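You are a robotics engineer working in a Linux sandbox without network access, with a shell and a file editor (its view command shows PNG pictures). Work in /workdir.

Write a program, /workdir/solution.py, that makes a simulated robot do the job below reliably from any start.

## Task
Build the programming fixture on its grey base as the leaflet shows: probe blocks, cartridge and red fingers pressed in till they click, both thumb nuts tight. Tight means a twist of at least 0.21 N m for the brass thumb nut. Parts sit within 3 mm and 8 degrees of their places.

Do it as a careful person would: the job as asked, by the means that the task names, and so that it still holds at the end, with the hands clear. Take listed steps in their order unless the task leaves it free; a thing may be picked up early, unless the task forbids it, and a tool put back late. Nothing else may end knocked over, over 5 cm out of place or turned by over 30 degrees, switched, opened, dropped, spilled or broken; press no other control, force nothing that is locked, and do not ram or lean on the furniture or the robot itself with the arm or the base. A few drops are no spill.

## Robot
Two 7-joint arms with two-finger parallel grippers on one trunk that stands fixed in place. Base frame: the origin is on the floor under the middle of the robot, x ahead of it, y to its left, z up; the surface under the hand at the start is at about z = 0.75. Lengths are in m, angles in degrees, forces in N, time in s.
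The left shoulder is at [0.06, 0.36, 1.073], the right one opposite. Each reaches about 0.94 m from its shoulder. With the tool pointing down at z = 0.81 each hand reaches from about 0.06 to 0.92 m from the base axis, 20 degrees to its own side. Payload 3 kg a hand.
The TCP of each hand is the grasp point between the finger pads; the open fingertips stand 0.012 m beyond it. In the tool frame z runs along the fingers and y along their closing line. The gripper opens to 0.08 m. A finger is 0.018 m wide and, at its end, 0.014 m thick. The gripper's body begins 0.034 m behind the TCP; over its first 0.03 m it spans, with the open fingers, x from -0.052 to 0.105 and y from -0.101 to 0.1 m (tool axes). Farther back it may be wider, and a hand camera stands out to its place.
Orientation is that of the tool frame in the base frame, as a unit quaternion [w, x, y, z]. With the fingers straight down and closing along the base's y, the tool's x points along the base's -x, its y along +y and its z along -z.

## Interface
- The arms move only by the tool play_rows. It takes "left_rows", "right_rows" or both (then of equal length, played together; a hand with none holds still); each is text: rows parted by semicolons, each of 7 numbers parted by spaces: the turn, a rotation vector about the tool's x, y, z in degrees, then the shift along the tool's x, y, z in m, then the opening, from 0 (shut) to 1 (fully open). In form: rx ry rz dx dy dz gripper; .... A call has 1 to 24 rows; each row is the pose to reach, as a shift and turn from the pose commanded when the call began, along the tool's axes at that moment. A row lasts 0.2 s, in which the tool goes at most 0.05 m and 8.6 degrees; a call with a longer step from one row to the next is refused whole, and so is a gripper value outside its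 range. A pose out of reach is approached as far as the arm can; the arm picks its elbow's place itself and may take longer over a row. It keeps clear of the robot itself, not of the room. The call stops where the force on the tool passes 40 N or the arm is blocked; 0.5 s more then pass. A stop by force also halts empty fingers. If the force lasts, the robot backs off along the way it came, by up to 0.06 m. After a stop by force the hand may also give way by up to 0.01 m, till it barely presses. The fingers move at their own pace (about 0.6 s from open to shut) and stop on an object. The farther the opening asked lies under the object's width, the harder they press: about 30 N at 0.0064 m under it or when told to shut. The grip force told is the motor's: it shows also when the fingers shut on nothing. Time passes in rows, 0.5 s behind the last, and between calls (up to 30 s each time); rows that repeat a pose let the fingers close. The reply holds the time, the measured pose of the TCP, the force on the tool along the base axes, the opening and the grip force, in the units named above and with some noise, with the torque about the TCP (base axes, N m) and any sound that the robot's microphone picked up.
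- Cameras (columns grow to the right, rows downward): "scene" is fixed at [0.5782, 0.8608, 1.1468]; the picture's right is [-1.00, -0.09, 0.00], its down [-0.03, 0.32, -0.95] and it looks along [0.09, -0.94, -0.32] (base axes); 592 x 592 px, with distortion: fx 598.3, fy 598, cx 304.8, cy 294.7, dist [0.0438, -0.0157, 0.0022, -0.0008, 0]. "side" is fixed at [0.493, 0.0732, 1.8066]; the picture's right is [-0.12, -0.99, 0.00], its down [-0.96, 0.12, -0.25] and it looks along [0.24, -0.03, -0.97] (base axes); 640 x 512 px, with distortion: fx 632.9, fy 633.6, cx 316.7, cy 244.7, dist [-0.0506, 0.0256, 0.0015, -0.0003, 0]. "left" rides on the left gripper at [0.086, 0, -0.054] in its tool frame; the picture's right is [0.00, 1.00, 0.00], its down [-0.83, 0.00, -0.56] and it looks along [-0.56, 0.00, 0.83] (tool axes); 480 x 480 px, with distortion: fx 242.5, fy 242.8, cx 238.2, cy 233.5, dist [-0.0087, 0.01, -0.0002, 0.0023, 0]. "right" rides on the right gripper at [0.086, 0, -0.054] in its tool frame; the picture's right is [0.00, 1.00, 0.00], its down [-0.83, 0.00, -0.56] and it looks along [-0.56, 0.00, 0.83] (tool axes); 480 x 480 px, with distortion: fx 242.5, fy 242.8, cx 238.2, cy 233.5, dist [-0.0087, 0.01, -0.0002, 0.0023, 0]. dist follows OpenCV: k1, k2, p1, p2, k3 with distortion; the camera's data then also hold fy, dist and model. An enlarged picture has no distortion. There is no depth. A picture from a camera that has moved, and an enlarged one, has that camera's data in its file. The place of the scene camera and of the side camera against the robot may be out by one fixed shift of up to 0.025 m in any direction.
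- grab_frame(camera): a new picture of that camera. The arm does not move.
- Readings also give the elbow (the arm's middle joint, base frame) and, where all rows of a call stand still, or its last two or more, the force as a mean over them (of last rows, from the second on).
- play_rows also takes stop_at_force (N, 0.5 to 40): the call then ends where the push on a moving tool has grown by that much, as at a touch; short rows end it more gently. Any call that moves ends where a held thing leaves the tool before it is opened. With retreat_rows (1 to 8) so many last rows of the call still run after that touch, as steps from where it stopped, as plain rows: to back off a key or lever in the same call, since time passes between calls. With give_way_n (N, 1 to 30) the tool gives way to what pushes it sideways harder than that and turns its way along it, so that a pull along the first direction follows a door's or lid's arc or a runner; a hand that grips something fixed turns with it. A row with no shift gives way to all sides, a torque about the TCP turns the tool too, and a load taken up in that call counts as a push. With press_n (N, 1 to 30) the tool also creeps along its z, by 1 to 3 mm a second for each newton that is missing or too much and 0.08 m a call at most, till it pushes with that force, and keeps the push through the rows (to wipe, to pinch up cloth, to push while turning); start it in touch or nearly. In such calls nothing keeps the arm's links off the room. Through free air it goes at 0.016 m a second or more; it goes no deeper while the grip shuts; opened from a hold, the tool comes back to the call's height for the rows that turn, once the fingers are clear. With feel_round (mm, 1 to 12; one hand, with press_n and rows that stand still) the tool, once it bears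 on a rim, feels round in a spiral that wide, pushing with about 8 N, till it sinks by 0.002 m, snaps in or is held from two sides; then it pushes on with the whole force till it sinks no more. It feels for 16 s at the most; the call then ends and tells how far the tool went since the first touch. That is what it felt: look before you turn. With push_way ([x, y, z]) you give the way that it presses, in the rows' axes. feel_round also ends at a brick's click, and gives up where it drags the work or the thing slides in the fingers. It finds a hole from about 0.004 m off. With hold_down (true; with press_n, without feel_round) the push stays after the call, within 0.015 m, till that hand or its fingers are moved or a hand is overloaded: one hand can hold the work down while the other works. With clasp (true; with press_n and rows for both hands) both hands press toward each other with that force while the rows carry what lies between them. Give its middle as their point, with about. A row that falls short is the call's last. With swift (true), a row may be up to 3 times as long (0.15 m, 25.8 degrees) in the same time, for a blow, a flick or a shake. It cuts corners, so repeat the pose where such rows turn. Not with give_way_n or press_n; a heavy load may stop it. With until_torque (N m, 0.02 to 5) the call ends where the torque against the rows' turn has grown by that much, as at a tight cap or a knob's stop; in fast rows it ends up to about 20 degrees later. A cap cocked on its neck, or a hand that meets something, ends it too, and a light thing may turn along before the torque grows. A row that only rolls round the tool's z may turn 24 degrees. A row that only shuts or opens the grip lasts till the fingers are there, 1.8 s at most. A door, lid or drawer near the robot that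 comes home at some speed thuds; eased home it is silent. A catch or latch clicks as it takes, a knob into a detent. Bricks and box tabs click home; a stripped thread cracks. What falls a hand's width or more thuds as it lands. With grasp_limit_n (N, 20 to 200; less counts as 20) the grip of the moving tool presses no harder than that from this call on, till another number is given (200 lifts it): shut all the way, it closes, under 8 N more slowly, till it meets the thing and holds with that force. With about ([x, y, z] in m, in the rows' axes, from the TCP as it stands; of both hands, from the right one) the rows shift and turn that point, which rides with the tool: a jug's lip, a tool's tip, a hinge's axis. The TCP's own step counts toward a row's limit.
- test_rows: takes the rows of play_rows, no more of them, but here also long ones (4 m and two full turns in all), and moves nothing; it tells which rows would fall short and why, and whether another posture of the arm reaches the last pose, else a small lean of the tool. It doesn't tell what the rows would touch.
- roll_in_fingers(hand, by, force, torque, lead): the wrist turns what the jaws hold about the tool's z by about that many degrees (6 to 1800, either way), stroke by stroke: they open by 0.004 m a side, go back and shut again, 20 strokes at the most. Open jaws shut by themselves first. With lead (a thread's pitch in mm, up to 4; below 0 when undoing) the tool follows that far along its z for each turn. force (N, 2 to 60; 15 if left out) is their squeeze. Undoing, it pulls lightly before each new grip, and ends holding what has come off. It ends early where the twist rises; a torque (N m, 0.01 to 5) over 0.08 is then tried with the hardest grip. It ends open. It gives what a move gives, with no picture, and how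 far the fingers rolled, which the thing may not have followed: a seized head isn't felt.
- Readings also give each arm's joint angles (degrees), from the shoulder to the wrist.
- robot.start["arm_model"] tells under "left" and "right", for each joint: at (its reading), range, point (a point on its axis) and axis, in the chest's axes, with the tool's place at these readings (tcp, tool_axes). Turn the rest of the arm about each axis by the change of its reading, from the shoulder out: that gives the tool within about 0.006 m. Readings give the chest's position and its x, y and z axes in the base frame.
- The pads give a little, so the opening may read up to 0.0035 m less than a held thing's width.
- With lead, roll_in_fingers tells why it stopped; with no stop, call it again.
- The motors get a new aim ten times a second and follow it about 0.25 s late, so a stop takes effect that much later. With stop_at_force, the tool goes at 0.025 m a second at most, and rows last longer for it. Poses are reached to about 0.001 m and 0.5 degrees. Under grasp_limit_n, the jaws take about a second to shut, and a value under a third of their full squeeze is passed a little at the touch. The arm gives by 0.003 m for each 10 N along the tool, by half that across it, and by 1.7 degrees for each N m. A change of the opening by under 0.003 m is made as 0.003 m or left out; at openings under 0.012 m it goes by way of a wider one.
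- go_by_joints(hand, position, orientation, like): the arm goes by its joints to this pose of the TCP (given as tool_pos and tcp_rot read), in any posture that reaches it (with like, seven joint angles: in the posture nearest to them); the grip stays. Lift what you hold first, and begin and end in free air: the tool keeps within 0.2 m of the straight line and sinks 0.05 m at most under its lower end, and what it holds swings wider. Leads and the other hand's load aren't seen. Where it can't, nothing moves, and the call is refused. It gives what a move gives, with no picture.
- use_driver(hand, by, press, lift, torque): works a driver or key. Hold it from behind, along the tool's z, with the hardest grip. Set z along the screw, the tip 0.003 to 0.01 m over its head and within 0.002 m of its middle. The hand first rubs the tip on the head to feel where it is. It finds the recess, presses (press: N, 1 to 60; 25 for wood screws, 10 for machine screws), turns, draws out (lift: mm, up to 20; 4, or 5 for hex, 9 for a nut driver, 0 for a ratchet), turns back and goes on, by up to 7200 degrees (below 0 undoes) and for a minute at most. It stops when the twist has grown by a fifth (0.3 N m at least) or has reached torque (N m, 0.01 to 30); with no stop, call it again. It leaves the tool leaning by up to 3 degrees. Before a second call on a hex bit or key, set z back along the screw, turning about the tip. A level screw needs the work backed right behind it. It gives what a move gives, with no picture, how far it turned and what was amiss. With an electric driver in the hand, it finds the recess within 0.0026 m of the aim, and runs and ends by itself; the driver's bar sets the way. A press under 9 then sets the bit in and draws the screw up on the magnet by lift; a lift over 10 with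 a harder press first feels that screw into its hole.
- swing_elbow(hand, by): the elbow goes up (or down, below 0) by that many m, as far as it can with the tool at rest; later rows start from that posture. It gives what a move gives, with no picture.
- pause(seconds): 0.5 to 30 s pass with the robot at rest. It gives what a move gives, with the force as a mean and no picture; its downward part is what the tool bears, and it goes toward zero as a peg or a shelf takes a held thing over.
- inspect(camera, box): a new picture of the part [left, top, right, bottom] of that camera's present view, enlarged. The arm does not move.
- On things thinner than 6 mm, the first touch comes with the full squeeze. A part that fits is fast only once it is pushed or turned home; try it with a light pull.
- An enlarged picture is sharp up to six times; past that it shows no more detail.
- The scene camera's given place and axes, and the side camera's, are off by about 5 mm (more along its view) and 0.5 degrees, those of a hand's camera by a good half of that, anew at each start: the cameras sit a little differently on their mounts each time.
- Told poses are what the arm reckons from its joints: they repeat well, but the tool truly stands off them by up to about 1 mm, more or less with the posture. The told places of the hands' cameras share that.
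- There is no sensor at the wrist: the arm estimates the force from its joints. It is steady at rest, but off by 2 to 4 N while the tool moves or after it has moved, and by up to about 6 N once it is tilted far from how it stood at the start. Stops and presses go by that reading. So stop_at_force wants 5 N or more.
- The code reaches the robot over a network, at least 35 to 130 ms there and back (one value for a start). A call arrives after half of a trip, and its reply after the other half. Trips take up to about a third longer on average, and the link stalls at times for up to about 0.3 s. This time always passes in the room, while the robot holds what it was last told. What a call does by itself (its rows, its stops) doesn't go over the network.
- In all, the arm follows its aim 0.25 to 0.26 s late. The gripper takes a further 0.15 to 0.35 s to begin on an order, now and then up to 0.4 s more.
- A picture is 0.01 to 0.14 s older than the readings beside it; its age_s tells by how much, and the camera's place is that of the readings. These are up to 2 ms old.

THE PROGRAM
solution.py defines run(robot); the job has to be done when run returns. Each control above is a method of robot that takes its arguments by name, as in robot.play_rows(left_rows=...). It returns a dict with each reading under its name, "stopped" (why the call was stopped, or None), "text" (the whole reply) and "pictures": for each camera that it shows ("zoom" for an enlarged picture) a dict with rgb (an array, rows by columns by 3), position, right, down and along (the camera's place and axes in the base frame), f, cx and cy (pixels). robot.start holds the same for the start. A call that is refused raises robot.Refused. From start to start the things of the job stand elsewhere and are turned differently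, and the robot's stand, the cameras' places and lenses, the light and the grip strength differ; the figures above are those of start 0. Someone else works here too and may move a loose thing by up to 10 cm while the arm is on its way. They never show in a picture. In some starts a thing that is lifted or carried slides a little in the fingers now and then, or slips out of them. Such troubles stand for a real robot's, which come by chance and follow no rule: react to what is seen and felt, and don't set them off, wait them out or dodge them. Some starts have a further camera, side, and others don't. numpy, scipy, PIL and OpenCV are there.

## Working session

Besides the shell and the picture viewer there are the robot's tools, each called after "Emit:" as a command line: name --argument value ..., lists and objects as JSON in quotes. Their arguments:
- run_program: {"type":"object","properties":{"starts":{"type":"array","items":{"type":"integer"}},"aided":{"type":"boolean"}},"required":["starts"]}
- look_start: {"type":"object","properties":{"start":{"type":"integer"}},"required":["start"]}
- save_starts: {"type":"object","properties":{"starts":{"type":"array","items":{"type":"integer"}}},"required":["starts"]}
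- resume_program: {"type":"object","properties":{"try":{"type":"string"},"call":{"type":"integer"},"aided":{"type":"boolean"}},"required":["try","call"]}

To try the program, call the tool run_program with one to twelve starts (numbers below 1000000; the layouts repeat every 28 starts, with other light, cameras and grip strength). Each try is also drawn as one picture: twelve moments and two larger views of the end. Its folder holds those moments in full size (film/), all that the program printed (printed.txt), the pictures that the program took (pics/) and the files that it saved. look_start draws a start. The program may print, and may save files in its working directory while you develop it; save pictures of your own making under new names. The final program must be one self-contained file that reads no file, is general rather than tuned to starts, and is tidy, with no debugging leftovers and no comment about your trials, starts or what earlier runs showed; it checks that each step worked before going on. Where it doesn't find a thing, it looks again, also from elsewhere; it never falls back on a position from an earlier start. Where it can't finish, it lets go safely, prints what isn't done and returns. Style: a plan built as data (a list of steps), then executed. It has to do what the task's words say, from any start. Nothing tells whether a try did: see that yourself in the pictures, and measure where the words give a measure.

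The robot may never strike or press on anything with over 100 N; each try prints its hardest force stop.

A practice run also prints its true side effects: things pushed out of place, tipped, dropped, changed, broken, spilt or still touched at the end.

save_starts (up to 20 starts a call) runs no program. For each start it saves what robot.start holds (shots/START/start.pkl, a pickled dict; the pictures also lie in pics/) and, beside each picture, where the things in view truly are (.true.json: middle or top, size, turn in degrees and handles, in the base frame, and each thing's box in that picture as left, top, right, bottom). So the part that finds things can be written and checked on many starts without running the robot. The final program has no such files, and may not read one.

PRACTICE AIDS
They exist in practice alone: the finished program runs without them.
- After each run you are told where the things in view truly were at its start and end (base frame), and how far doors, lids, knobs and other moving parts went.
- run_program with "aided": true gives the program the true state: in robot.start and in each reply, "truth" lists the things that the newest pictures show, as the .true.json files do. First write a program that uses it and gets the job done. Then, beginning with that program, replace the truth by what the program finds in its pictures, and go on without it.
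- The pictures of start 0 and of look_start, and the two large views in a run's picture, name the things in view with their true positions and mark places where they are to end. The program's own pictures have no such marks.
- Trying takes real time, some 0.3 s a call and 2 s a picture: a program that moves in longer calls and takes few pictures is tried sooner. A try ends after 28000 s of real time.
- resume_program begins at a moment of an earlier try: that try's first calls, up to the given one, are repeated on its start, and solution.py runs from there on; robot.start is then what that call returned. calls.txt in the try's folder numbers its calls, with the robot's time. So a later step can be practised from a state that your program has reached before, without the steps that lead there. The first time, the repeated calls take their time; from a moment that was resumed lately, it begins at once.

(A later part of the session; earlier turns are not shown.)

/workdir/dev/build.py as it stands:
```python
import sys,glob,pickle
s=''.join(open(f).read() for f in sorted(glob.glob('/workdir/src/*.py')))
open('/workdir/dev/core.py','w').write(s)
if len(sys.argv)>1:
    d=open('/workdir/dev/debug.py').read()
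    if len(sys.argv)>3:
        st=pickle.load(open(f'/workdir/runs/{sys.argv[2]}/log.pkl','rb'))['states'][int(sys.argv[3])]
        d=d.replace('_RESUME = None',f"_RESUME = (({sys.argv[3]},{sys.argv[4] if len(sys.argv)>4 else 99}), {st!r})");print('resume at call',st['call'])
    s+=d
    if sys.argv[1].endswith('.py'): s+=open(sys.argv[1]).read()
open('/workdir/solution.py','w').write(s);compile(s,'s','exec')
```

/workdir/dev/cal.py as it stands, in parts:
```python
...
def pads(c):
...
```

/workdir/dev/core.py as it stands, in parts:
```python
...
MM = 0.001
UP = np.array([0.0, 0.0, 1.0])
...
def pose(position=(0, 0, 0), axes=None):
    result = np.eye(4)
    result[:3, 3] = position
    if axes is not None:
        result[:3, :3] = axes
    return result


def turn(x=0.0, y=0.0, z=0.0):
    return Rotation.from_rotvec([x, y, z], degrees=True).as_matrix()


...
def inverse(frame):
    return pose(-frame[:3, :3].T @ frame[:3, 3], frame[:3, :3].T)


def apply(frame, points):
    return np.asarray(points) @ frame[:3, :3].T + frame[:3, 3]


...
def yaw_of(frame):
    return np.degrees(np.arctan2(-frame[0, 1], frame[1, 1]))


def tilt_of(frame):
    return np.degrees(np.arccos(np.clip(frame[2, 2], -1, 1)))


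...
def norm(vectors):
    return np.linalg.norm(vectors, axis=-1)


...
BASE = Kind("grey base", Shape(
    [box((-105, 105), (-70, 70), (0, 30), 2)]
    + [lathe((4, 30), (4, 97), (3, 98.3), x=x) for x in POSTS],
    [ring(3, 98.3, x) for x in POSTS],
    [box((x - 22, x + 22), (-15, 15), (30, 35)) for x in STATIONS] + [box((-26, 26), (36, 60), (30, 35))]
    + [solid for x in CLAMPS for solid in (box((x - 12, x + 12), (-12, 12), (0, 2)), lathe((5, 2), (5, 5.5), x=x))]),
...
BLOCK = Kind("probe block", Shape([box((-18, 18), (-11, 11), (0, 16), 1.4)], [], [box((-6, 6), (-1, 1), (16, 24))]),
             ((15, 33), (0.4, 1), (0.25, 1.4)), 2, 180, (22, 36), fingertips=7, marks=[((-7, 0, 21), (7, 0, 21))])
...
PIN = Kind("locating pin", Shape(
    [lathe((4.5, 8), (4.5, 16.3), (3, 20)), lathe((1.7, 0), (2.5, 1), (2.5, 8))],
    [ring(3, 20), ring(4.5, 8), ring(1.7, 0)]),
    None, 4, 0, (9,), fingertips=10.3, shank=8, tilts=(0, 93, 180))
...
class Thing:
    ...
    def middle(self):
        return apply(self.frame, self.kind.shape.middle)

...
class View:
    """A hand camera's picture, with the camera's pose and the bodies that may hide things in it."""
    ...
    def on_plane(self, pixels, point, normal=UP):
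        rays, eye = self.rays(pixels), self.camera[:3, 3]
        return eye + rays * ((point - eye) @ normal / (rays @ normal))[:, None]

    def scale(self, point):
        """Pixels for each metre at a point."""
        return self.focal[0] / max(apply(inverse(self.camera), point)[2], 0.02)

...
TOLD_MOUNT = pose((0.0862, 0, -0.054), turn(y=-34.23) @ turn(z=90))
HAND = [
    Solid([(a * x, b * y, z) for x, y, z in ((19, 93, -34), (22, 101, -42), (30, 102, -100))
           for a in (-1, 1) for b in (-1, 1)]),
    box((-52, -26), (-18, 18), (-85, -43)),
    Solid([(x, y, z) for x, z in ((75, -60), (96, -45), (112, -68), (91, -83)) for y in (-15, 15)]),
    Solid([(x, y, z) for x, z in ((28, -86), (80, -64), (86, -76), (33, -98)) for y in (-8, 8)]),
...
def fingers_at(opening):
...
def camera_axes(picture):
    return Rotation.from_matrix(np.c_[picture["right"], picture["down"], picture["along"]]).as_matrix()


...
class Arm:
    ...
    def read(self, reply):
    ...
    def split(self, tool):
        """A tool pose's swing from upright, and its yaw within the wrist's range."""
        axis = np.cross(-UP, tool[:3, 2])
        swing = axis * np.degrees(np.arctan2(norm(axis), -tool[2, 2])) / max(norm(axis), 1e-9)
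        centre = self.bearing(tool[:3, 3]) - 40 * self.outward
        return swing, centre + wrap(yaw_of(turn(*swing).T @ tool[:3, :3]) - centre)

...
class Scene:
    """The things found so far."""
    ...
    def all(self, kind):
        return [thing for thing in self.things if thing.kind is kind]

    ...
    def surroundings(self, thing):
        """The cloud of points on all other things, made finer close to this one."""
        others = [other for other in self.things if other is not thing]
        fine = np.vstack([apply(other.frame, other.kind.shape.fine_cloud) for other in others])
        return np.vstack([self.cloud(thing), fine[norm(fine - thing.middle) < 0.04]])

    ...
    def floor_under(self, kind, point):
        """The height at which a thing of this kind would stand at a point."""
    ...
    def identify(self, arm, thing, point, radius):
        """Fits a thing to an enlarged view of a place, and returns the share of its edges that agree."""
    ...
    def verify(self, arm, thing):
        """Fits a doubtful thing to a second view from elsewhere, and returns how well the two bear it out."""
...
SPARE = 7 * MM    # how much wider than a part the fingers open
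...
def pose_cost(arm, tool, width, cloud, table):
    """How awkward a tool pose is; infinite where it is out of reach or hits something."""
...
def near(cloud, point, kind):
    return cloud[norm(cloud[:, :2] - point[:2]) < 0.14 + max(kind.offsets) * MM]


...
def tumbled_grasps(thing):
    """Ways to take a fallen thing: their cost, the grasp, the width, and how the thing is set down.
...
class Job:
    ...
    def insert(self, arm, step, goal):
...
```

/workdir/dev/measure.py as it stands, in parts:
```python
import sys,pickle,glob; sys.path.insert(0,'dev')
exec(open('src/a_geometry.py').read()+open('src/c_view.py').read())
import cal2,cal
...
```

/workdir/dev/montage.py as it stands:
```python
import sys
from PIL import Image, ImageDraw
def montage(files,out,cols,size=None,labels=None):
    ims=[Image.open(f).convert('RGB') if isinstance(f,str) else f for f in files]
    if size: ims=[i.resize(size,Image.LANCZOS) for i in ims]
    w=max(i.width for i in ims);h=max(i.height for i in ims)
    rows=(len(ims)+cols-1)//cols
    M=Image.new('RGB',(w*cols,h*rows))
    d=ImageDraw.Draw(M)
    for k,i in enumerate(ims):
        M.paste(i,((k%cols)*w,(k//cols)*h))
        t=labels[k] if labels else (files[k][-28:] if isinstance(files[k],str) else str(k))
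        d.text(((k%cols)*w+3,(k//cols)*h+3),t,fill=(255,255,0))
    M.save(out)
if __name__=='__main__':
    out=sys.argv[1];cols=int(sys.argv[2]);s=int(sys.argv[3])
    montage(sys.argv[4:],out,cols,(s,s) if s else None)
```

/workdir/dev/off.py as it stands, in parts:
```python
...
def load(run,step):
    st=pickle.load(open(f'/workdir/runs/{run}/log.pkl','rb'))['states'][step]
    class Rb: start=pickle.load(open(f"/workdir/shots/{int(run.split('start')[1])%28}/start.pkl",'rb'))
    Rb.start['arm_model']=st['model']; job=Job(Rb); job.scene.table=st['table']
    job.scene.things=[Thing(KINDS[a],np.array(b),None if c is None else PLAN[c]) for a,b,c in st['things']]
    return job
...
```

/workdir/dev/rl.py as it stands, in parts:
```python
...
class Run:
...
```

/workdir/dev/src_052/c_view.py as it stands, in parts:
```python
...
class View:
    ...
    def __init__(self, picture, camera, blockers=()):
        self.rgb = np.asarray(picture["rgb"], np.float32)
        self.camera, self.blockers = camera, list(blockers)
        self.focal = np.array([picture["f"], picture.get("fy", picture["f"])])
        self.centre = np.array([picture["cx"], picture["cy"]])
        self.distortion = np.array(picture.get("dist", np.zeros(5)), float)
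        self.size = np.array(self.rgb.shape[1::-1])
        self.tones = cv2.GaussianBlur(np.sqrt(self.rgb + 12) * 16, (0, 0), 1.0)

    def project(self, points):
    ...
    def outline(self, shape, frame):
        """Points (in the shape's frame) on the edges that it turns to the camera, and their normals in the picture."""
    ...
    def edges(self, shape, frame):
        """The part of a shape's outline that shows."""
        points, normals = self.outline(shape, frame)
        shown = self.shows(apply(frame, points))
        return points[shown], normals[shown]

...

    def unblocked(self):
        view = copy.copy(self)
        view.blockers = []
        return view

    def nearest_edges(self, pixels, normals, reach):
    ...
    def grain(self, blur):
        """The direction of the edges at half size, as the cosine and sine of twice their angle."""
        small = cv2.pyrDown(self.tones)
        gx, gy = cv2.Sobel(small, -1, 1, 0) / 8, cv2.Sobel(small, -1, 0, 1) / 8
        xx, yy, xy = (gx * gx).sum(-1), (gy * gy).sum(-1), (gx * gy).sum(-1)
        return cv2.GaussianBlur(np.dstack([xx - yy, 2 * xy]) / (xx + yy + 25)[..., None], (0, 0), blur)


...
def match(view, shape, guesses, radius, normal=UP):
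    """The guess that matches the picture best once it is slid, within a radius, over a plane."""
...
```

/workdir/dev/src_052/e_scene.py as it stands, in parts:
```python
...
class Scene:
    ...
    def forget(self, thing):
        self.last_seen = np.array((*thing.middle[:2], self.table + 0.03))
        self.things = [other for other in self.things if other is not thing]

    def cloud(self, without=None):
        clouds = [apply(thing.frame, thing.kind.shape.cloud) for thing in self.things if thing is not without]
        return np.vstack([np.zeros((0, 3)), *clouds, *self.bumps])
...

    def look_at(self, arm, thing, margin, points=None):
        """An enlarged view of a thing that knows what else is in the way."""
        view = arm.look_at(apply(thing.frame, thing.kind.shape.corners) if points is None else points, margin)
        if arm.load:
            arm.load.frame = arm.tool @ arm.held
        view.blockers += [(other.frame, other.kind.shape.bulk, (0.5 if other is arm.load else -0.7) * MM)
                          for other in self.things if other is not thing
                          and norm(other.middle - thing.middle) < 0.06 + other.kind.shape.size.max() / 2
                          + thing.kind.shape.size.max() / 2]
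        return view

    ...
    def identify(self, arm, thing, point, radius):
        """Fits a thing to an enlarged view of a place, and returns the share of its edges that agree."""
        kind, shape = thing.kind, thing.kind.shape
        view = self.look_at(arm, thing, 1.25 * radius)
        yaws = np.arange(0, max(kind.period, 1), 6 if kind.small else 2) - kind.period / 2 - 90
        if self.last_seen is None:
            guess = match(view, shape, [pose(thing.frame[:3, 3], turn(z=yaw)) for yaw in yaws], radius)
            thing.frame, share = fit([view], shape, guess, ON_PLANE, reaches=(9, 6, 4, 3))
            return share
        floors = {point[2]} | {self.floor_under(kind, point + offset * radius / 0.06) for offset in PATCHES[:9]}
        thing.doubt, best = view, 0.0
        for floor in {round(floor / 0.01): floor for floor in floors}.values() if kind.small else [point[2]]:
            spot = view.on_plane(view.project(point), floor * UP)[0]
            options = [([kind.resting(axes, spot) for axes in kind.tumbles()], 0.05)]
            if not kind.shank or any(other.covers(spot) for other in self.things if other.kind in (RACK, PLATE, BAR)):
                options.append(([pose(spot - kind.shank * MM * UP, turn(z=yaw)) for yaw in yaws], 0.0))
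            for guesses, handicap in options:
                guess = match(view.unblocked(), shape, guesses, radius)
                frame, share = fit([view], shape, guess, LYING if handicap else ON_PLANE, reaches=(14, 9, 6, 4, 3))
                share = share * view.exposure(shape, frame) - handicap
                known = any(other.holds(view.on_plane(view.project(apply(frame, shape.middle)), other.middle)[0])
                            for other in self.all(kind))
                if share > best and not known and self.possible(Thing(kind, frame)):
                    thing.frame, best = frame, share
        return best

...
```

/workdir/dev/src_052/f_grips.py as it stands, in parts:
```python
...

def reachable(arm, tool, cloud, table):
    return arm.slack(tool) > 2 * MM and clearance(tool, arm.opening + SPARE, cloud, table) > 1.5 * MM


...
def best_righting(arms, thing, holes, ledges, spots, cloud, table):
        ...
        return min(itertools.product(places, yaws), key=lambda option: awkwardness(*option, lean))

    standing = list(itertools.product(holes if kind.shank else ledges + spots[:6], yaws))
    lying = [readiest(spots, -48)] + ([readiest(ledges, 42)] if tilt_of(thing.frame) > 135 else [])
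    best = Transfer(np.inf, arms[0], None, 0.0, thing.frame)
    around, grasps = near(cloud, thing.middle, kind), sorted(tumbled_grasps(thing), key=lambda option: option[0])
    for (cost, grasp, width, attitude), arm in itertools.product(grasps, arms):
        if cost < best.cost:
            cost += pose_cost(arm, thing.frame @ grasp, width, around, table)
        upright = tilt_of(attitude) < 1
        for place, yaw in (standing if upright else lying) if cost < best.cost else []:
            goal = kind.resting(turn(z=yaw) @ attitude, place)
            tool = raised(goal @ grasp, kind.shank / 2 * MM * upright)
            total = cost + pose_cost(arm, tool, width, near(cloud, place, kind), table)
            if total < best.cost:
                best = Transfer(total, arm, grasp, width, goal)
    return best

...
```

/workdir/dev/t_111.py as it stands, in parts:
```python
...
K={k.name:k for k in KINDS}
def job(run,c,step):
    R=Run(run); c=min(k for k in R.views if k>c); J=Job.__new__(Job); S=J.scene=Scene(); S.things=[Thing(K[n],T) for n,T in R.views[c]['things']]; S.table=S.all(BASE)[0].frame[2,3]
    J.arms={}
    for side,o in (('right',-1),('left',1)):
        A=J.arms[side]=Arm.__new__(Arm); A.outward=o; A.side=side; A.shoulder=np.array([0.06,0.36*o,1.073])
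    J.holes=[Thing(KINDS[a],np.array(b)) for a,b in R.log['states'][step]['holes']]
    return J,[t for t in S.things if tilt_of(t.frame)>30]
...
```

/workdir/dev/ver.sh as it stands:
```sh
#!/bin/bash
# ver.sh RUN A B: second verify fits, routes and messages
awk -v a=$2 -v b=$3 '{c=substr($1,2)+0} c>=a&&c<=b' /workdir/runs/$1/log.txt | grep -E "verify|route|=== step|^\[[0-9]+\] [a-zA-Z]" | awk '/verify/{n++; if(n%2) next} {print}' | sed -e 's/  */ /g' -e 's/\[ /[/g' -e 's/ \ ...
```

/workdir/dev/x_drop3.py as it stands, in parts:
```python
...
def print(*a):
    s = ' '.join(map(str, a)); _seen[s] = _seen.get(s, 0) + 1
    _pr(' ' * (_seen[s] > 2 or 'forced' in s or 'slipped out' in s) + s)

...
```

```bash
cd /workdir && cp dev/find_res.pkl dev/find_res_old.pkl && python3 - <<'E'
import re
p='src/c_view.py'; s=open(p).read()
s=s.replace('''        self.camera, self.blockers = camera, list(blockers)
''','''        self.camera, self.blockers = camera, list(blockers)
        self.novelty = 1.0    # how much the grain counts, place by place
''')
s=s.replace('''    def unblocked(self):
        view = copy.copy(self)
        view.blockers = []
        return view
''','''    def without(self, things):
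        """A copy in which these things neither hide anything nor show their own edges."""
        view = copy.copy(self)
        view.blockers, view.novelty = [], np.ones_like(cv2.pyrDown(self.tones)[..., :1])
        for thing in things:
            points = apply(thing.frame, self.outline(thing.kind.shape, thing.frame)[0])
            for cell in (self.project(points) / 2).round().astype(int).tolist():
                cv2.circle(view.novelty, cell, 2, 0.0, cv2.FILLED)
        return view
''')
s=s.replace('''        return cv2.GaussianBlur(np.dstack([xx - yy, 2 * xy]) / (xx + yy + 25)[..., None], (0, 0), blur)''','''        return cv2.GaussianBlur(self.novelty * np.dstack([xx - yy, 2 * xy]) / (xx + yy + 25)[..., None], (0, 0), blur)''')
open(p,'w').write(s)
p='src/e_scene.py'; s=open(p).read()
s=s.replace('''        thing.doubt, best = view, 0.0
''','''        thing.doubt, bare, best = view, view.without(self.neighbours(thing)), 0.0
''')
s=s.replace("match(view.unblocked(), shape","match(bare, shape")
s=s.replace('''                          for other in self.things if other is not thing
                          and norm(other.middle - thing.middle) < 0.06 + other.kind.shape.size.max() / 2
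                          + thing.kind.shape.size.max() / 2]
''','''                          for other in self.neighbours(thing)]
''')
s=s.replace('''    def look_at(self, arm, thing, margin, points=None):
        """An enlarged view of a thing that knows''','''    def neighbours(self, thing):
        return [other for other in self.things if other is not thing and norm(other.middle - thing.middle)
                < 0.06 + (other.kind.shape.size.max() + thing.kind.shape.size.max()) / 2]

    def look_at(self, arm, thing, margin, points=None):
        """An enlarged view of a thing that knows''')
open(p,'w').write(s)
E
python3 dev/build.py && cd dev && time python3 t_find.py run | cut -c1-120 | tail -6; cat > t_cmp.py <<'E'
import pickle,sys,numpy as np
cases=pickle.load(open('find.pkl','rb'))
def objs(f):
    res=pickle.load(open(f,'rb')); o={}
    for c,(q,m) in zip(cases,res):
        if c[6]:
            g=np.linalg.norm(np.array(c[5])-m,axis=1).min()<0.022; p=min(c[5],key=lambda p:np.linalg.norm(p-c[3]))
            k=(c[0][1:3]+'_'+c[0][-2:],c[2][:5],tuple(int(round(v*100)) for v in p)); o[k]=max(o.get(k,0),q*g)
    return o
a,b=objs('find_res_old.pkl'),objs('find_res.pkl')
print('under .45:',sum(v<=.45 for v in a.values()),sum(v<=.45 for v in b.values()))
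print([(k,round(float(a[k]),2),round(float(b[k]),2)) for k in a if abs(a[k]-b[k])>0.1])
E
python3 t_cmp.py
```

```text
0.5 found 424 of 611 false 40 of 1002
0.6 found 353 of 611 false 16 of 1002
0.7 found 298 of 611 false 10 of 1002
0.8 found 206 of 611 false 7 of 1002
objects 250 missed [('43_38', 'locat', (82, 8, 78), 3, 0.43), ('43_38', 'locat', (60, -12, 75), 1, 0.46), ('43_39', 'loc
under .45: 22 15
[(('43_38', 'locat', (85, -31, 76)), 0.37, 0.81), (('43_40', 'locat', (78, 6, 80)), 0.51, 0.69), (('43_40', 'locat', (60, -22, 76)), 0.0, 0.8), (('43_40', 'locat', (60, -22, 75)), 0.0, 0.8), (('43_40', 'locat', (73, 5, 78)), 0.0, 0.48), (('43_42', 'locat', (80, 18, 76)), 0.0, 0.43), (('43_42', 'locat', (77, 0, 81)), 0.0, 0.46), (('43_42', 'locat', (77, 10, 80)), 0.0, 0.92), (('43_45', 'locat', (77, 4, 80)), 0.0, 0.46), (('43_45', 'locat', (60, -16, 76)), 0.57, 0.78), (('44_57', 'locat', (80, -1, 78)), 0.15, 0.0), (('50_94', 'locat', (77, 4, 80)), 0.6, 0.88), (('50_99', 'locat', (82, 7, 78)), 0.35, 0.87), (('51_08', 'locat', (80, 5, 78)), 0.58, 0.42), (('51_08', 'locat', (78, 2, 80)), 0.52, 0.84), (('51_13', 'locat', (91, -35, 76)), 0.43, 0.69)]
real	3m38.751s
user	7m10.078s
sys	0m2.209s
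```

```bash
cd /workdir/dev && cat > t_107c.py <<'E'
from t_111 import *
R=Run('051_start107'); P=np.array([.803,-.015,.7845]); k=PIN
for c in sorted({f['call'] for f in R.fits if f['who']=='identify' and (621<f['call']<660 or 1051<f['call']<1086)}):
    v=R.view(c); n=v.size[0]
    if abs(v.project(P)-n/2).max()>n/2: continue
    S=Scene(); S.things=[Thing(K[n_],T) for n_,T in R.views[c]['things']]; S.table=S.all(BASE)[0].frame[2,3]
    f=[f for f in R.fits if f['call']==c][0]
    pt=v.on_plane(np.array([n/2,n/2]),0.79*UP)[0]; pt[2]=S.floor_under(k,pt); pt=v.on_plane(np.array([n/2,n/2]),pt[2]*UP)[0]; S.last_seen=pt
    rad=0.032 if n/2/v.scale(pt)>0.044 else 0.01
    class A: load=None; look_at=staticmethod(lambda *a: R.view(c))
    t=Thing(k,pose(pt-k.shank*MM*UP,turn(z=-90))); q=S.identify(A,t,pt,rad)
    print(c,pt*1e3,rad,round(q,2),t.middle*1e3,round(tilt_of(t.frame)))
E
python3 t_107c.py
```

```text
622 [788.8   0.8 799.4] 0.01 0.19 [792.5  -6.8 801.4] 0
624 [788.3   0.5 799.4] 0.032 0.73 [804.1 -15.9 784.4] 90
626 [788.1 -50.4 799.4] 0.032 0.7 [771.4 -77.1 759.6] 9
628 [840.    0.6 779.6] 0.032 0.46 [818.4  15.7 784.4] 90
1055 [814.2  10.4 779.6] 0.032 0.51 [825.6  23.9 784.4] 92
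1063 [812.8 -40.4 779.6] 0.032 0.41 [802.3 -38.4 804.3] 98
1068 [772.3 -31.9 799.4] 0.032 0.36 [768.7   8.  801.4] 0
1070 [844.3 -20.1 749.6] 0.032 0.23 [837.6  12.6 784.4] 92
```

```bash
cd /workdir && W=130 dev/ver.sh 051_start105 560 1100 | head -40
```

```text
[560] DROP locating pin [795 -33 884]
[601] route [764 10 800] left tilt 92 final False goal [591 -144 754] 90 cost 59 width 0 lean 6 yaw -86 -> 50 slack 63 at [-12 3 1
[670] fit#310 q66 [571 -180 758] tilt 10 true-err [-27 -36 -11] tilt 90
[678] fit#316 q65 [571 -180 757] tilt 7 true-err [-27 -36 -12] tilt 90
[683] route [848 -276 781] right tilt 0 final True goal [790 -1 791] 0 cost 4 width 0 lean 8 yaw 10 -> 20 slack 19 at [0 -0 23]
[735] a locating pin has left its hole
[736] a locating pin has left its hole
[737] === step 6 locating pin clock 813 real 937
[776] fit#423 q76 [748 15 789] tilt 12 true-err [-41 16 -12] tilt 0
[785] fit#429 q53 [658 101 749] tilt 88 true-err [-0 -0 -5] tilt 90
[793] fit#435 q76 [789 62 789] tilt 5 true-err [-0 63 -12] tilt 0
[838] fit#509 q00 [768 -80 736] tilt 9 true-err [-21 -79 -65] tilt 0
[877] fit#583 q57 [904 -33 753] tilt 90 true-err [0 0 -1] tilt 90
[886] fit#589 q46 [810 47 795] tilt 97 true-err [20 48 -6] tilt 0
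[894] fit#595 q44 [809 36 792] tilt 91 true-err [19 37 -9] tilt 0
[942] fit#680 q53 [748 81 790] tilt 6 true-err [-41 82 -12] tilt 0
[972] fit#727 q54 [703 76 757] tilt 99 true-err [44 -25 2] tilt 90
[980] fit#733 q22 [773 118 800] tilt 96 true-err [-16 119 -1] tilt 0
[1050] fit#858 q44 [821 52 786] tilt 89 true-err [31 53 -15] tilt 0
[1058] fit#864 q42 [699 89 759] tilt 90 true-err [40 -12 4] tilt 90
[1097] fit#916 q37 [904 -33 754] tilt 94 true-err [0 0 -0] tilt 90
```

```bash
cd /workdir && cd dev && cat > t_105.py <<'E'
from t_111 import *
J,(t,*_)=job('051_start105',601,9); cloud=J.scene.surroundings(t); around=near(cloud,t.middle,t.kind)
print(t.middle*1e3,t.frame[:3,2])
out=[]
for cost,g,w,att in tumbled_grasps(t):
    for A in J.arms.values():
        c=cost+pose_cost(A,t.frame@g,w,around,J.scene.table)
        if np.isfinite(c):
            n=(abs(apply(inverse(t.frame@g),around)-(0,0,3*MM))<(9*MM,w/2+SPARE/2,9*MM)).all(axis=1).sum()
            out.append((round(float(c),1),A.side,int(n),round(tilt_of(att))))
print(sorted(out)[:8],[o for o in sorted(out) if not o[2]][:5])
E
python3 t_105.py
```

```text
[764.1  10.2 800.4] [-0.4 -0.9 -0. ]
[(57.9, 'left', 59, 90), (58.7, 'left', 38, 90), (58.7, 'left', 41, 90), (59.2, 'left', 57, 90), (59.4, 'left', 69, 90), (59.7, 'left', 27, 90), (59.8, 'left', 34, 90), (60.0, 'left', 37, 90)] [(61.0, 'left', 0, 90), (61.2, 'right', 0, 90), (63.4, 'right', 0, 90), (64.3, 'left', 0, 90), (65.9, 'left', 0, 90)]
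```

```bash
cd /workdir && python3 - <<'E'
p='src/f_grips.py'; s=open(p).read()
s=s.replace('''def reachable(arm, tool, cloud, table):''','''def pinches(tool, width, cloud):
    """Whether any of the points lie between the pads."""
    return (abs(apply(inverse(tool), cloud) - 3 * MM * UP) < (9 * MM, (width + SPARE) / 2, 9 * MM)).all(axis=1).any()


def reachable(arm, tool, cloud, table):''')
s=s.replace('''            cost += pose_cost(arm, thing.frame @ grasp, width, around, table)
''','''            tool = thing.frame @ grasp
            cost += pose_cost(arm, tool, width, around, table) + 25 * pinches(tool, width, around)
''')
open(p,'w').write(s)
E
python3 dev/build.py && awk 'length>120' solution.py; cd dev; python3 t_111.py 051_start105:601:9 | head -1; grep -h "route" ../runs/051_start1*/log.txt | grep -v "tilt 0 " | wc -l; for r in 104 106 108 109 110 111 112 113; do c=$(grep "route" ../runs/051_start$r/log.txt | grep -v "tilt 0 \|none" | head -1 | sed 's/^\[\([0-9]*\)\].*/\1/'); [ -n "$c" ] && { grep "^\[$c\] route" ../runs/051_start$r/log.txt | sed 's/  */ /g' | cut -c1-110; python3 t_111.py 051_start$r:$c:9 2>&1 | head -1; }; done
```

```text
051_start105:601:9 [764.1  10.2 800.4] 66.6 right [ 561.  -124.4  754.2] 90 9.6 s
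107
051_start104:674:9 [ 819.5 -205.7  755.1] 5.9 right [ 857.8 -286.1  772.2] 0 2.0 s
051_start108:749:9 [765.7  -2.2 800.6] 61.4 left [ 560.7 -183.9  754.6] 90 9.2 s
051_start109:659:9 [ 814.  -192.   784.6] 4.0 right [ 822.6 -202.3  772.1] 0 2.2 s
051_start110:758:9 [ 845.9 -161.9  783.6] 40.6 right [ 561.  -144.2  754.2] 90 2.7 s
051_start111:693:9 [ 780.8 -225.   752. ] 45.5 right [ 560.9 -243.5  754.7] 90 2.5 s
051_start112:648:9 [687.3  25.  754.6] 37.2 left [ 590.4 -163.3  754. ] 90 3.8 s
051_start113:277:9 [588.8  37.1 757.7] 4.4 right [715.2 -40.5 779.8] 0 2.3 s
```

```bash
cd /workdir && python3 dev/build.py debug
```

```text
(no output)
```

Emit:
run_program --starts '[123]' --aided true

```text
start 123: the program ran to its end; ended at 1370 s after 1078 calls; force stops 0; side effects: none; picture: runs/053_start123/film.png
truly, at the start (base frame, m): cream nest plate middle [0.673, 0.399, 0.769], turned -105.0 degrees; orange pressure bar middle [0.774, 0.372, 0.77], turned -105.0 degrees; short white sleeve middle [0.882, 0.423, 0.761], turned -105.0 degrees; long black sleeve middle [0.868, 0.373, 0.766], turned -105.0 degrees; short white sleeve middle [0.854, 0.323, 0.761], turned -105.0 degrees; long black sleeve middle [0.841, 0.273, 0.766], turned -105.0 degrees; steel locating pin middle [0.795, -0.207, 0.782], turned -90.0 degrees; steel locating pin middle [0.795, -0.247, 0.782], turned -90.0 degrees; steel locating pin middle [0.795, -0.287, 0.782], turned -90.0 degrees; steel locating pin middle [0.795, -0.327, 0.782], turned -90.0 degrees; brown probe block middle [0.713, -0.118, 0.762], turned -88.0 degrees; red pressure finger middle [0.795, -0.367, 0.773], turned -90.0 degrees; brass thumb nut middle [0.623, -0.167,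 0.757], turned -82.0 degrees; brown probe block middle [0.675, -0.27, 0.762], turned -73.0 degrees; red pressure finger middle [0.795, -0.407, 0.773], turned -90.0 degrees; brass thumb nut middle [0.562, -0.165, 0.757], turned -121.0 degrees
truly, at the end (base frame, m): cream nest plate middle [0.771, 0.039, 0.797], turned 90.0 degrees; orange pressure bar middle [0.77, 0.04, 0.828], turned 90.0 degrees; short white sleeve middle [0.77, -0.041, 0.787], turned -120.0 degrees; long black sleeve middle [0.77, -0.043, 0.812], turned -145.0 degrees; short white sleeve middle [0.77, 0.122, 0.787], turned -124.0 degrees; long black sleeve middle [0.77, 0.121, 0.812], turned -121.0 degrees; steel locating pin middle [0.751, 0.081, 0.802], turned -101.0 degrees; steel locating pin middle [0.751, 0.016, 0.802], turned -110.0 degrees; steel locating pin middle [0.79, -0.002, 0.802], turned -129.0 degrees; brown probe block middle [0.77, 0.008, 0.792], turned -90.0 degrees; red pressure finger middle [0.77, 0.072, 0.825], turned -63.0 degrees; brass thumb nut middle [0.77, 0.122, 0.839], turned -65.0 degrees; brown probe block middle [0.77, 0.072, 0.792], turned -90.0 degrees; red pressure finger middle [0.77, 0.008, 0.825], turned -30.0 degrees; brass thumb nut middle [0.77, -0.042, 0.839], turned -126.0 degrees; green firmware cartridge middle [0.818, 0.04, 0.795], turned -90.0 degrees
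real 1352
```

```bash
cd /workdir && grep -H "passed its limit" runs/0[345]*/log.txt | sed -e 's/  */ /g' -e 's/runs.//' -e 's/.log.txt//' -e "s/STOP.*limit at/ at/" | cut -c1-150 | head -20; printf 'def run(robot):\n    print([l for l in robot.start["text"].split("\\n") if "stop" in l])\n' > solution.py
```

```text
043_start40:[2999] call play l 1 {'stop_at_force': 12} t 2779.0 [ 602.1 -221.6 771. ] F [-1.6, -2.3, 5.3] o 0.0077 44.7 j4 57.4 j7 66.5  at 40 N (the 
043_start40:[3080] call play l 1 {'stop_at_force': 12} t 2850.9 [ 604.3 -220.5 771.6] F [-0.3, -1.4, 2.4] o 0.0075 44.9 j4 54.9 j7 65.4  at 41 N (the 
043_start40:[3091] call play l 20 {'stop_at_force': 7} t 2865.2 [767.3 -23.3 813.2] F [0.4, -0.7, -0.7] o 0.0075 45.4 j4 48.5 j7 -64.5  at 40 N (the r
043_start40:[3139] call play l 1 {'stop_at_force': 12} t 2916.9 [ 603.7 -220. 771.5] F [-0.5, -1.7, 2.4] o 0.0074 44.8 j4 51.8 j7 65.7  at 41 N (the r
043_start40:[3151] call play l 1 {'stop_at_force': 12} t 2927.0 [ 605.6 -219.4 771.2] F [-0.3, -0.4, 2.2] o 0.0074 45.3 j4 48.0 j7 63.5  at 43 N (the 
043_start40:[3163] call play l 1 {'stop_at_force': 12} t 2936.9 [ 606. -220.8 771.1] F [0.3, 0.4, 1.6] o 0.0074 44.4 j4 44.2 j7 63.2  at 44 N (the rea
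043_start40:[3175] call play l 1 {'stop_at_force': 12} t 2946.8 [ 605.9 -219.1 771.4] F [0.2, -0.3, 3.9] o 0.0074 44.9 j4 46.4 j7 63.0  at 42 N (the r
043_start40:[3187] call play l 1 {'stop_at_force': 12} t 2956.7 [ 605.2 -220.2 771.3] F [-0.2, -0.3, 2.7] o 0.0074 44.5 j4 45.9 j7 62.8  at 43 N (the 
043_start40:[3199] call play l 1 {'stop_at_force': 12} t 2966.4 [ 607.2 -219.7 771. ] F [-2.1, 1.3, 3.2] o 0.0074 45.2 j4 45.5 j7 63.1  at 44 N (the r
043_start40:[3210] call play l 1 {'stop_at_force': 12} t 2976.0 [ 606.3 -219. 771.2] F [-1.1, 0.7, 3.5] o 0.0074 44.9 j4 46.5 j7 63.0  at 42 N (the re
043_start40:[3221] call play l 1 {'stop_at_force': 12} t 2985.5 [ 605.7 -220.6 771. ] F [1.0, 0.0, 2.9] o 0.0074 45.0 j4 45.9 j7 63.6  at 42 N (the re
043_start40:[3233] call play l 1 {'stop_at_force': 12} t 2995.8 [ 606.5 -220. 770.8] F [0.0, -1.8, 2.2] o 0.0074 44.7 j4 45.2 j7 63.2  at 43 N (the re
043_start40:[3244] call play l 1 {'stop_at_force': 12} t 3005.0 [ 605.5 -219.6 771.1] F [0.6, 0.7, 2.5] o 0.0074 44.3 j4 46.4 j7 63.6  at 42 N (the re
043_start40:[3255] call play l 1 {'stop_at_force': 12} t 3014.4 [ 605.7 -220.1 770.9] F [0.0, -1.0, 2.7] o 0.0074 44.9 j4 45.5 j7 63.7  at 42 N (the r
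043_start40:[3266] call play l 1 {'stop_at_force': 12} t 3023.7 [ 606.3 -218.2 771.1] F [0.0, -0.5, 4.2] o 0.0074 45.1 j4 45.5 j7 63.7  at 46 N (the r
043_start40:[3277] call play l 1 {'stop_at_force': 12} t 3033.5 [ 604.9 -220.3 770.9] F [-0.2, -0.8, 2.1] o 0.0074 44.8 j4 45.3 j7 64.0  at 42 N (the 
043_start40:[4195] call play l 1 {'stop_at_force': 12} t 3627.8 [ 569.2 -200.4 765.8] F [-0.6, -1.0, -0.9] o 0.0077 44.6 j4 56.1 j7 -30.7  at 55 N (th
043_start40:[4399] call play r 1 {'stop_at_force': 12} t 3800.1 [ 575.6 -198.1 770.5] F [-0.1, -2.5, 4.1] o 0.0074 45.5 j4 120.8 j7 43.8  at 48 N (the
043_start40:[4448] call play r 1 {'stop_at_force': 12} t 3843.2 [ 575.6 -197.6 770.9] F [-0.1, -0.3, 4.4] o 0.0074 45.3 j4 120.9 j7 43.6  at 42 N (the
043_start40:[4779] call play r 1 {'stop_at_force': 12} t 4095.0 [ 576.8 -198.6 771.9] F [0.0, -1.3, 4.6] o 0.0074 45.1 j4 127.7 j7 -76.5  at 41 N (the
```

Emit:
resume_program --try "052_start123" --call 903 --aided true

```text
start 123: the program ran to its end; ended at 999 s after 0 calls; force stops 1, the hardest at 43 N; side effects: flash nut is still touched; picture: runs/054_start123/film.png
truly, at the start (base frame, m): cream nest plate middle [0.673, 0.399, 0.769], turned -105.0 degrees; orange pressure bar middle [0.774, 0.372, 0.77], turned -105.0 degrees; short white sleeve middle [0.882, 0.423, 0.761], turned -105.0 degrees; long black sleeve middle [0.868, 0.373, 0.766], turned -105.0 degrees; short white sleeve middle [0.854, 0.323, 0.761], turned -105.0 degrees; long black sleeve middle [0.841, 0.273, 0.766], turned -105.0 degrees; steel locating pin middle [0.795, -0.207, 0.782], turned -90.0 degrees; steel locating pin middle [0.795, -0.247, 0.782], turned -90.0 degrees; steel locating pin middle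 [0.795, -0.287, 0.782], turned -90.0 degrees; steel locating pin middle [0.795, -0.327, 0.782], turned -90.0 degrees; brown probe block middle [0.713, -0.118, 0.762], turned -88.0 degrees; red pressure finger middle [0.795, -0.367, 0.773], turned -90.0 degrees; brass thumb nut middle [0.623, -0.167, 0.757], turned -82.0 degrees; brown probe block middle [0.675, -0.27, 0.762], turned -73.0 degrees; red pressure finger middle [0.795, -0.407, 0.773], turned -90.0 degrees; brass thumb nut middle [0.562, -0.165, 0.757], turned -121.0 degrees
truly, at the end (base frame, m): cream nest plate middle [0.77, 0.04, 0.797], turned 90.0 degrees; orange pressure bar middle [0.771, 0.04, 0.828], turned 90.0 degrees; short white sleeve middle [0.77, -0.042, 0.787], turned -118.0 degrees; long black sleeve middle [0.77, -0.042, 0.812], turned -133.0 degrees; short white sleeve middle [0.77, 0.123, 0.787], turned -124.0 degrees; long black sleeve middle [0.77, 0.122, 0.812], turned -118.0 degrees; steel locating pin middle [0.75, 0.081, 0.802], turned -93.0 degrees; steel locating pin middle [0.75, 0.017, 0.802], turned -98.0 degrees; brown probe block middle [0.77, 0.072, 0.792], turned -90.0 degrees; red pressure finger middle [0.795, -0.367, 0.773], turned -90.0 degrees; brass thumb nut middle [0.77, 0.122, 0.847], turned -62.0 degrees; brown probe block middle [0.77, 0.008, 0.792], turned -90.0 degrees; red pressure finger middle [0.795, -0.407, 0.773], turned -90.0 degrees; brass thumb nut middle [0.562, -0.165, 0.757], turned -121.0 degrees; green firmware cartridge middle [0.818, 0.04, 0.795], turned -90.0 degrees; fixture leaflet middle [0.968, -0.035, 0.883], turned -87.0 degrees
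[]
```

Emit:
resume_program --try "052_start123" --call 291 --aided true

```text
start 123: the program ran to its end; ended at 338 s after 0 calls; force stops 1, the hardest at 43 N; side effects: none; picture: runs/055_start123/film.png
truly, at the start (base frame, m): cream nest plate middle [0.673, 0.399, 0.769], turned -105.0 degrees; orange pressure bar middle [0.774, 0.372, 0.77], turned -105.0 degrees; short white sleeve middle [0.882, 0.423, 0.761], turned -105.0 degrees; long black sleeve middle [0.868, 0.373, 0.766], turned -105.0 degrees; short white sleeve middle [0.854, 0.323, 0.761], turned -105.0 degrees; long black sleeve middle [0.841, 0.273, 0.766], turned -105.0 degrees; steel locating pin middle [0.795, -0.207, 0.782], turned -90.0 degrees; steel locating pin middle [0.795, -0.247, 0.782], turned -90.0 degrees; steel locating pin middle [0.795, -0.287, 0.782], turned -90.0 degrees; steel locating pin middle [0.795, -0.327, 0.782], turned -90.0 degrees; brown probe block middle [0.713, -0.118, 0.762], turned -88.0 degrees; red pressure finger middle [0.795, -0.367, 0.773], turned -90.0 degrees; brass thumb nut middle [0.623, -0.167, 0.757], turned -82.0 degrees; brown probe block middle [0.675, -0.27, 0.762], turned -73.0 degrees; red pressure finger middle [0.795, -0.407, 0.773], turned -90.0 degrees; brass thumb nut middle [0.562, -0.165, 0.757], turned -121.0 degrees
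truly, at the end (base frame, m): cream nest plate middle [0.673, 0.399, 0.769], turned -105.0 degrees; orange pressure bar middle [0.774, 0.372, 0.77], turned -105.0 degrees; short white sleeve middle [0.882, 0.423, 0.761], turned -105.0 degrees; long black sleeve middle [0.868, 0.373, 0.766], turned -105.0 degrees; short white sleeve middle [0.854, 0.323, 0.761], turned -105.0 degrees; long black sleeve middle [0.841, 0.273, 0.766], turned -105.0 degrees; steel locating pin middle [0.795, -0.207, 0.782], turned -90.0 degrees; steel locating pin middle [0.795, -0.247, 0.782], turned -90.0 degrees; steel locating pin middle [0.795, -0.287, 0.782], turned -90.0 degrees; steel locating pin middle [0.795, -0.327, 0.782], turned -90.0 degrees; brown probe block middle [0.77, 0.072, 0.792], turned -90.0 degrees; red pressure finger middle [0.795, -0.367, 0.773], turned -90.0 degrees; brass thumb nut middle [0.623, -0.167, 0.757], turned -82.0 degrees; brown probe block middle [0.572, -0.08, 0.762], turned -70.0 degrees; red pressure finger middle [0.795, -0.407, 0.773], turned -90.0 degrees; brass thumb nut middle [0.562, -0.165, 0.757], turned -121.0 degrees
['stops so far: 1, the hardest at 43 N']
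```

```bash
cd /workdir && python3 dev/build.py && python3 - <<'E'
import glob,os,json,sys,numpy as np
sys.path.insert(0,'dev'); from montage import montage; from core import *
np.set_printoptions(precision=1,suppress=True)
d='runs/052_start123/'
calls=[int(l.split()[0]) for l in open(d+'calls.txt') if l.split()[3] in('inspect','grab_frame')]
fs=sorted([f for f in glob.glob(d+'pics/*.png') if not os.path.basename(f).startswith('000_')],key=lambda p:int(os.path.basename(p).split('_')[0]))
m=dict(zip(calls,fs[len(fs)-len(calls):])); print(len(fs),len(calls))
for c in calls:
    if 125<c<291:
        p=json.load(open(m[c][:-4]+'.json')); T=pose(p['position'],camera_axes(p))@inverse(TOLD_MOUNT); print(c,T[:3,3]*1e3,round(180-tilt_of(T)),round(yaw_of(T)),end=' | ')
cs=[255,258,261,273,275,280]
montage([m[c] for c in cs],'dev/m.png',3,(300,300),[str(c) for c in cs])
E
```

```text
263 263
127 [ 676.1 -270.1  812.1] 0 17 | 130 [ 675.1 -269.9  782.6] 0 17 | 133 [ 674.5 -269.9  770.3] 0 17 | 137 [ 674.5 -269.5  769. ] 0 17 | 139 [ 674.3 -270.2  777.7] 0 17 | 144 [638.4  41.3 782.1] 0 0 | 155 [638.8  40.2 769.9] 0 0 | 165 [639.8  40.5 812.4] 0 -90 | 168 [639.7  40.5 899.9] 0 -29 | 169 [639.7  40.5 899.9] 0 -29 | 170 [639.7  40.5 899.9] 0 -29 | 171 [639.7  40.5 899.9] 0 -29 | 174 [590.8  66.5 899.3] 0 -129 | 175 [590.8  66.5 899.3] 0 -129 | 181 [ 711.5 -117.6  813.9] 0 2 | 184 [ 711.5 -117.7  782.5] 0 2 | 187 [ 711.1 -118.   770.4] 0 1 | 190 [ 711.4 -118.1  770.3] 0 1 | 192 [ 711.9 -118.7  778.4] 0 1 | 197 [638.3   1.  783.5] 0 0 | 205 [638.4  -0.1 770.5] 0 0 | 215 [638.4   0.7 812.6] 1 -90 | 218 [639.6  -1.  781.2] 0 -90 | 221 [639.1  -0.3 769.5] 0 -90 | 226 [639.5   0.3 769. ] 0 -90 | 228 [639.6   0.8 777. ] 0 -90 | 233 [770.1  72.6 816.3] 1 -90 | 243 [769.5  72.4 799.7] 1 -90 |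 249 [768.9  72.8 839.8] 1 -90 | 255 [591.6  65.9 822.1] 6 7 | 258 [589.4  67.3 788.9] 5 7 | 261 [591.3  66.9 763.7] 5 7 | 273 [592.9  67.  763.5] 5 7 | 275 [591.9  67.  771.1] 5 7 | 280 [569.4 -80.3 780. ] 12 19 | 287 [568.7 -79.7 766.7] 13 20 | 
```

View /workdir/dev/m.png

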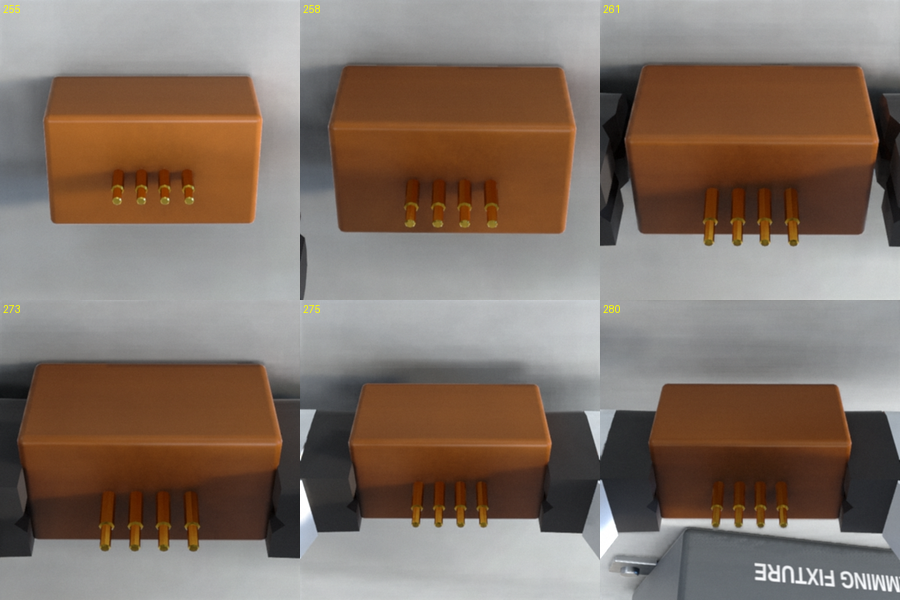

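```bash
cd /workdir; cd dev && cat > t_123.py <<'E'
from t_111 import *
d='/workdir/runs/052_start123/'
calls=[int(l.split()[0]) for l in open(d+'calls.txt') if l.split()[3] in('inspect','grab_frame')]
fs=sorted([f for f in glob.glob(d+'pics/*.png') if not os.path.basename(f).startswith('000_')],key=lambda p:int(os.path.basename(p).split('_')[0]))
m=dict(zip(calls,fs)); R=Run('053_start123'); st=R.log['states'][0]
print(st.keys(), type(st['arms']))
def view(c,mount):
    p=json.load(open(m[c][:-4]+'.json')); p['rgb']=np.array(Image.open(m[c]).convert('RGB')); p.setdefault('f',p.get('fx'))
    T=pose(p['position'],camera_axes(p))@inverse(TOLD_MOUNT); return View(p,T@mount,[(T,fingers_at(0.08)+HAND[:1],4e-4)])
v=[v for c,v in R.views.items() if c>100 and v['tool'][1,3]>0.25][0]; mount=inverse(v['tool'])@v['camera']
S=Scene(); S.last_seen=np.array([.64,.04,.78]); S.table=0.75
from montage import montage
montage([m[c] for c in (169,170,171,174,175)],'m.png',5,(200,200))
for c in (169,170,171):
    vv=view(c,mount); n=vv.size[0]; pt=vv.on_plane(np.array([n/2,n/2]),.758*UP)[0]; pt[2]=.75
    class A: load=None; look_at=staticmethod(lambda *a: view(c,mount))
    t=Thing(BLOCK,pose(pt,turn(z=-90))); q=S.identify(A,t,pt,0.0116); print(c,round(q,2),t.middle*1e3,round(tilt_of(t.frame)))
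    if abs(t.middle[0]-.59)<.02:
        it=iter((174,175))
        class B: load=None; look_at=staticmethod(lambda *a: view(next(it),mount))
        q=S.verify(B,t); print('  verify',round(q,2),t.middle*1e3,round(tilt_of(t.frame)))
E
python3 t_123.py
```

```text
dict_keys(['call', 'last', 'holes', 'model', 'table', 'busy', 'things', 'arms']) <class 'dict'>
169 0.99 [590.6  66.6 758. ] 0
  verify 0.97 [590.6  66.8 758.4] 0
170 0.63 [ 974.4 -260.1  761.9] 35
171 0.5 [951.4  -3.6 765.4] 29
```

View /workdir/dev/m.png

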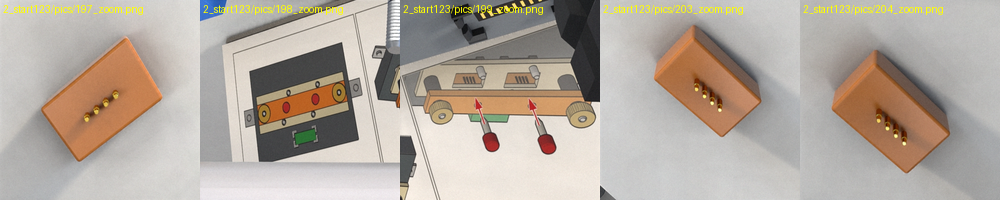

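```bash
cd /workdir/dev && sed -i '/^from montage/,$d' t_123.py && sed -i '/^print(st.keys/d' t_123.py && cat >> t_123.py <<'E'
c=169
for tb in (.748,.749,.7495,.75,.751,.752):
  for dx in ((0,0),(.0004,.0003),(-.0003,.0005)):
    S.table=tb; vv=view(c,mount); n=vv.size[0]; pt=vv.on_plane(np.array([n/2,n/2]),(tb+.008)*UP)[0]+(*dx,0); pt[2]=tb
    class A: load=None; look_at=staticmethod(lambda *a: view(c,mount))
    t=Thing(BLOCK,pose(pt,turn(z=-90))); q=S.identify(A,t,pt,0.0116); a=(round(float(q),2),round(tilt_of(t.frame)))
    it=iter((174,175))
    class B: load=None; look_at=staticmethod(lambda *a: view(next(it),mount))
    q=S.verify(B,t); print(tb,a,round(q,2),t.middle*1e3,round(tilt_of(t.frame)),end=' | ')
  print()
E
python3 t_123.py; grep -n "route" ../runs/053_start123/log.txt | head -4 | sed 's/  */ /g' | cut -c1-150
```

```text
0.748 (0.78, 74) 0.64 [590.9  66.6 758.2] 73 | 0.748 (0.78, 74) 0.64 [590.9  66.6 758.2] 73 | 0.748 (0.78, 74) 0.64 [590.9  66.6 758.2] 73 | 
0.749 (0.98, 0) 0.97 [590.6  66.8 758.4] 0 | 0.749 (0.98, 0) 0.97 [590.6  66.8 758.4] 0 | 0.749 (0.98, 0) 0.97 [590.6  66.8 758.4] 0 | 
0.7495 (0.98, 0) 0.97 [590.6  66.8 758.4] 0 | 0.7495 (0.98, 0) 0.97 [590.6  66.8 758.4] 0 | 0.7495 (0.98, 0) 0.97 [590.6  66.8 758.4] 0 | 
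0.75 (0.99, 0) 0.97 [590.6  66.8 758.4] 0 | 0.75 (0.99, 0) 0.97 [590.6  66.8 758.4] 0 | 0.75 (0.99, 0) 0.97 [590.6  66.8 758.4] 0 | 
0.751 (0.8, 75) 0.5 [589.3  68.6 767. ] 106 | 0.751 (0.81, 75) 0.51 [589.3  68.6 767. ] 106 | 0.751 (0.81, 75) 0.5 [589.3  68.6 767. ] 106 | 
0.752 (0.79, 76) 0.64 [590.9  66.6 758.2] 73 | 0.752 (0.79, 76) 0.58 [590.6  67.2 760.5] 106 | 0.752 (0.79, 76) 0.63 [590.9  66.6 758.2] 73 | 
63:[122] route [ 675.56 -270.9 758.09] right tilt 0 final False goal [640.29 39.56 750.09] 0 cost 0.2 width 0.036000000000000004 lean 0 yaw 17 -> -0 s
91:[150] route [640.29 39.56 758.09] left tilt 0 final True goal [770.31 71.46 780.09] 0 cost 3.0 width 0.022 lean 0 yaw -90 -> -90 slack 38 at [-0. 0
133:[191] route [ 713.07 -118.58 758.09] right tilt 0 final True goal [770.26 7.46 780.09] 0 cost 3.7 width 0.022 lean 12 yaw 92 -> 90 slack 23 at [ 1
174:[231] route [ 623.01 -243.27 765.09] left tilt 0 final True goal [818.29 39.42 780.09] 0 cost 1.5 width 0.044 lean 16 yaw -40 -> -0 slack 30 at [-
```

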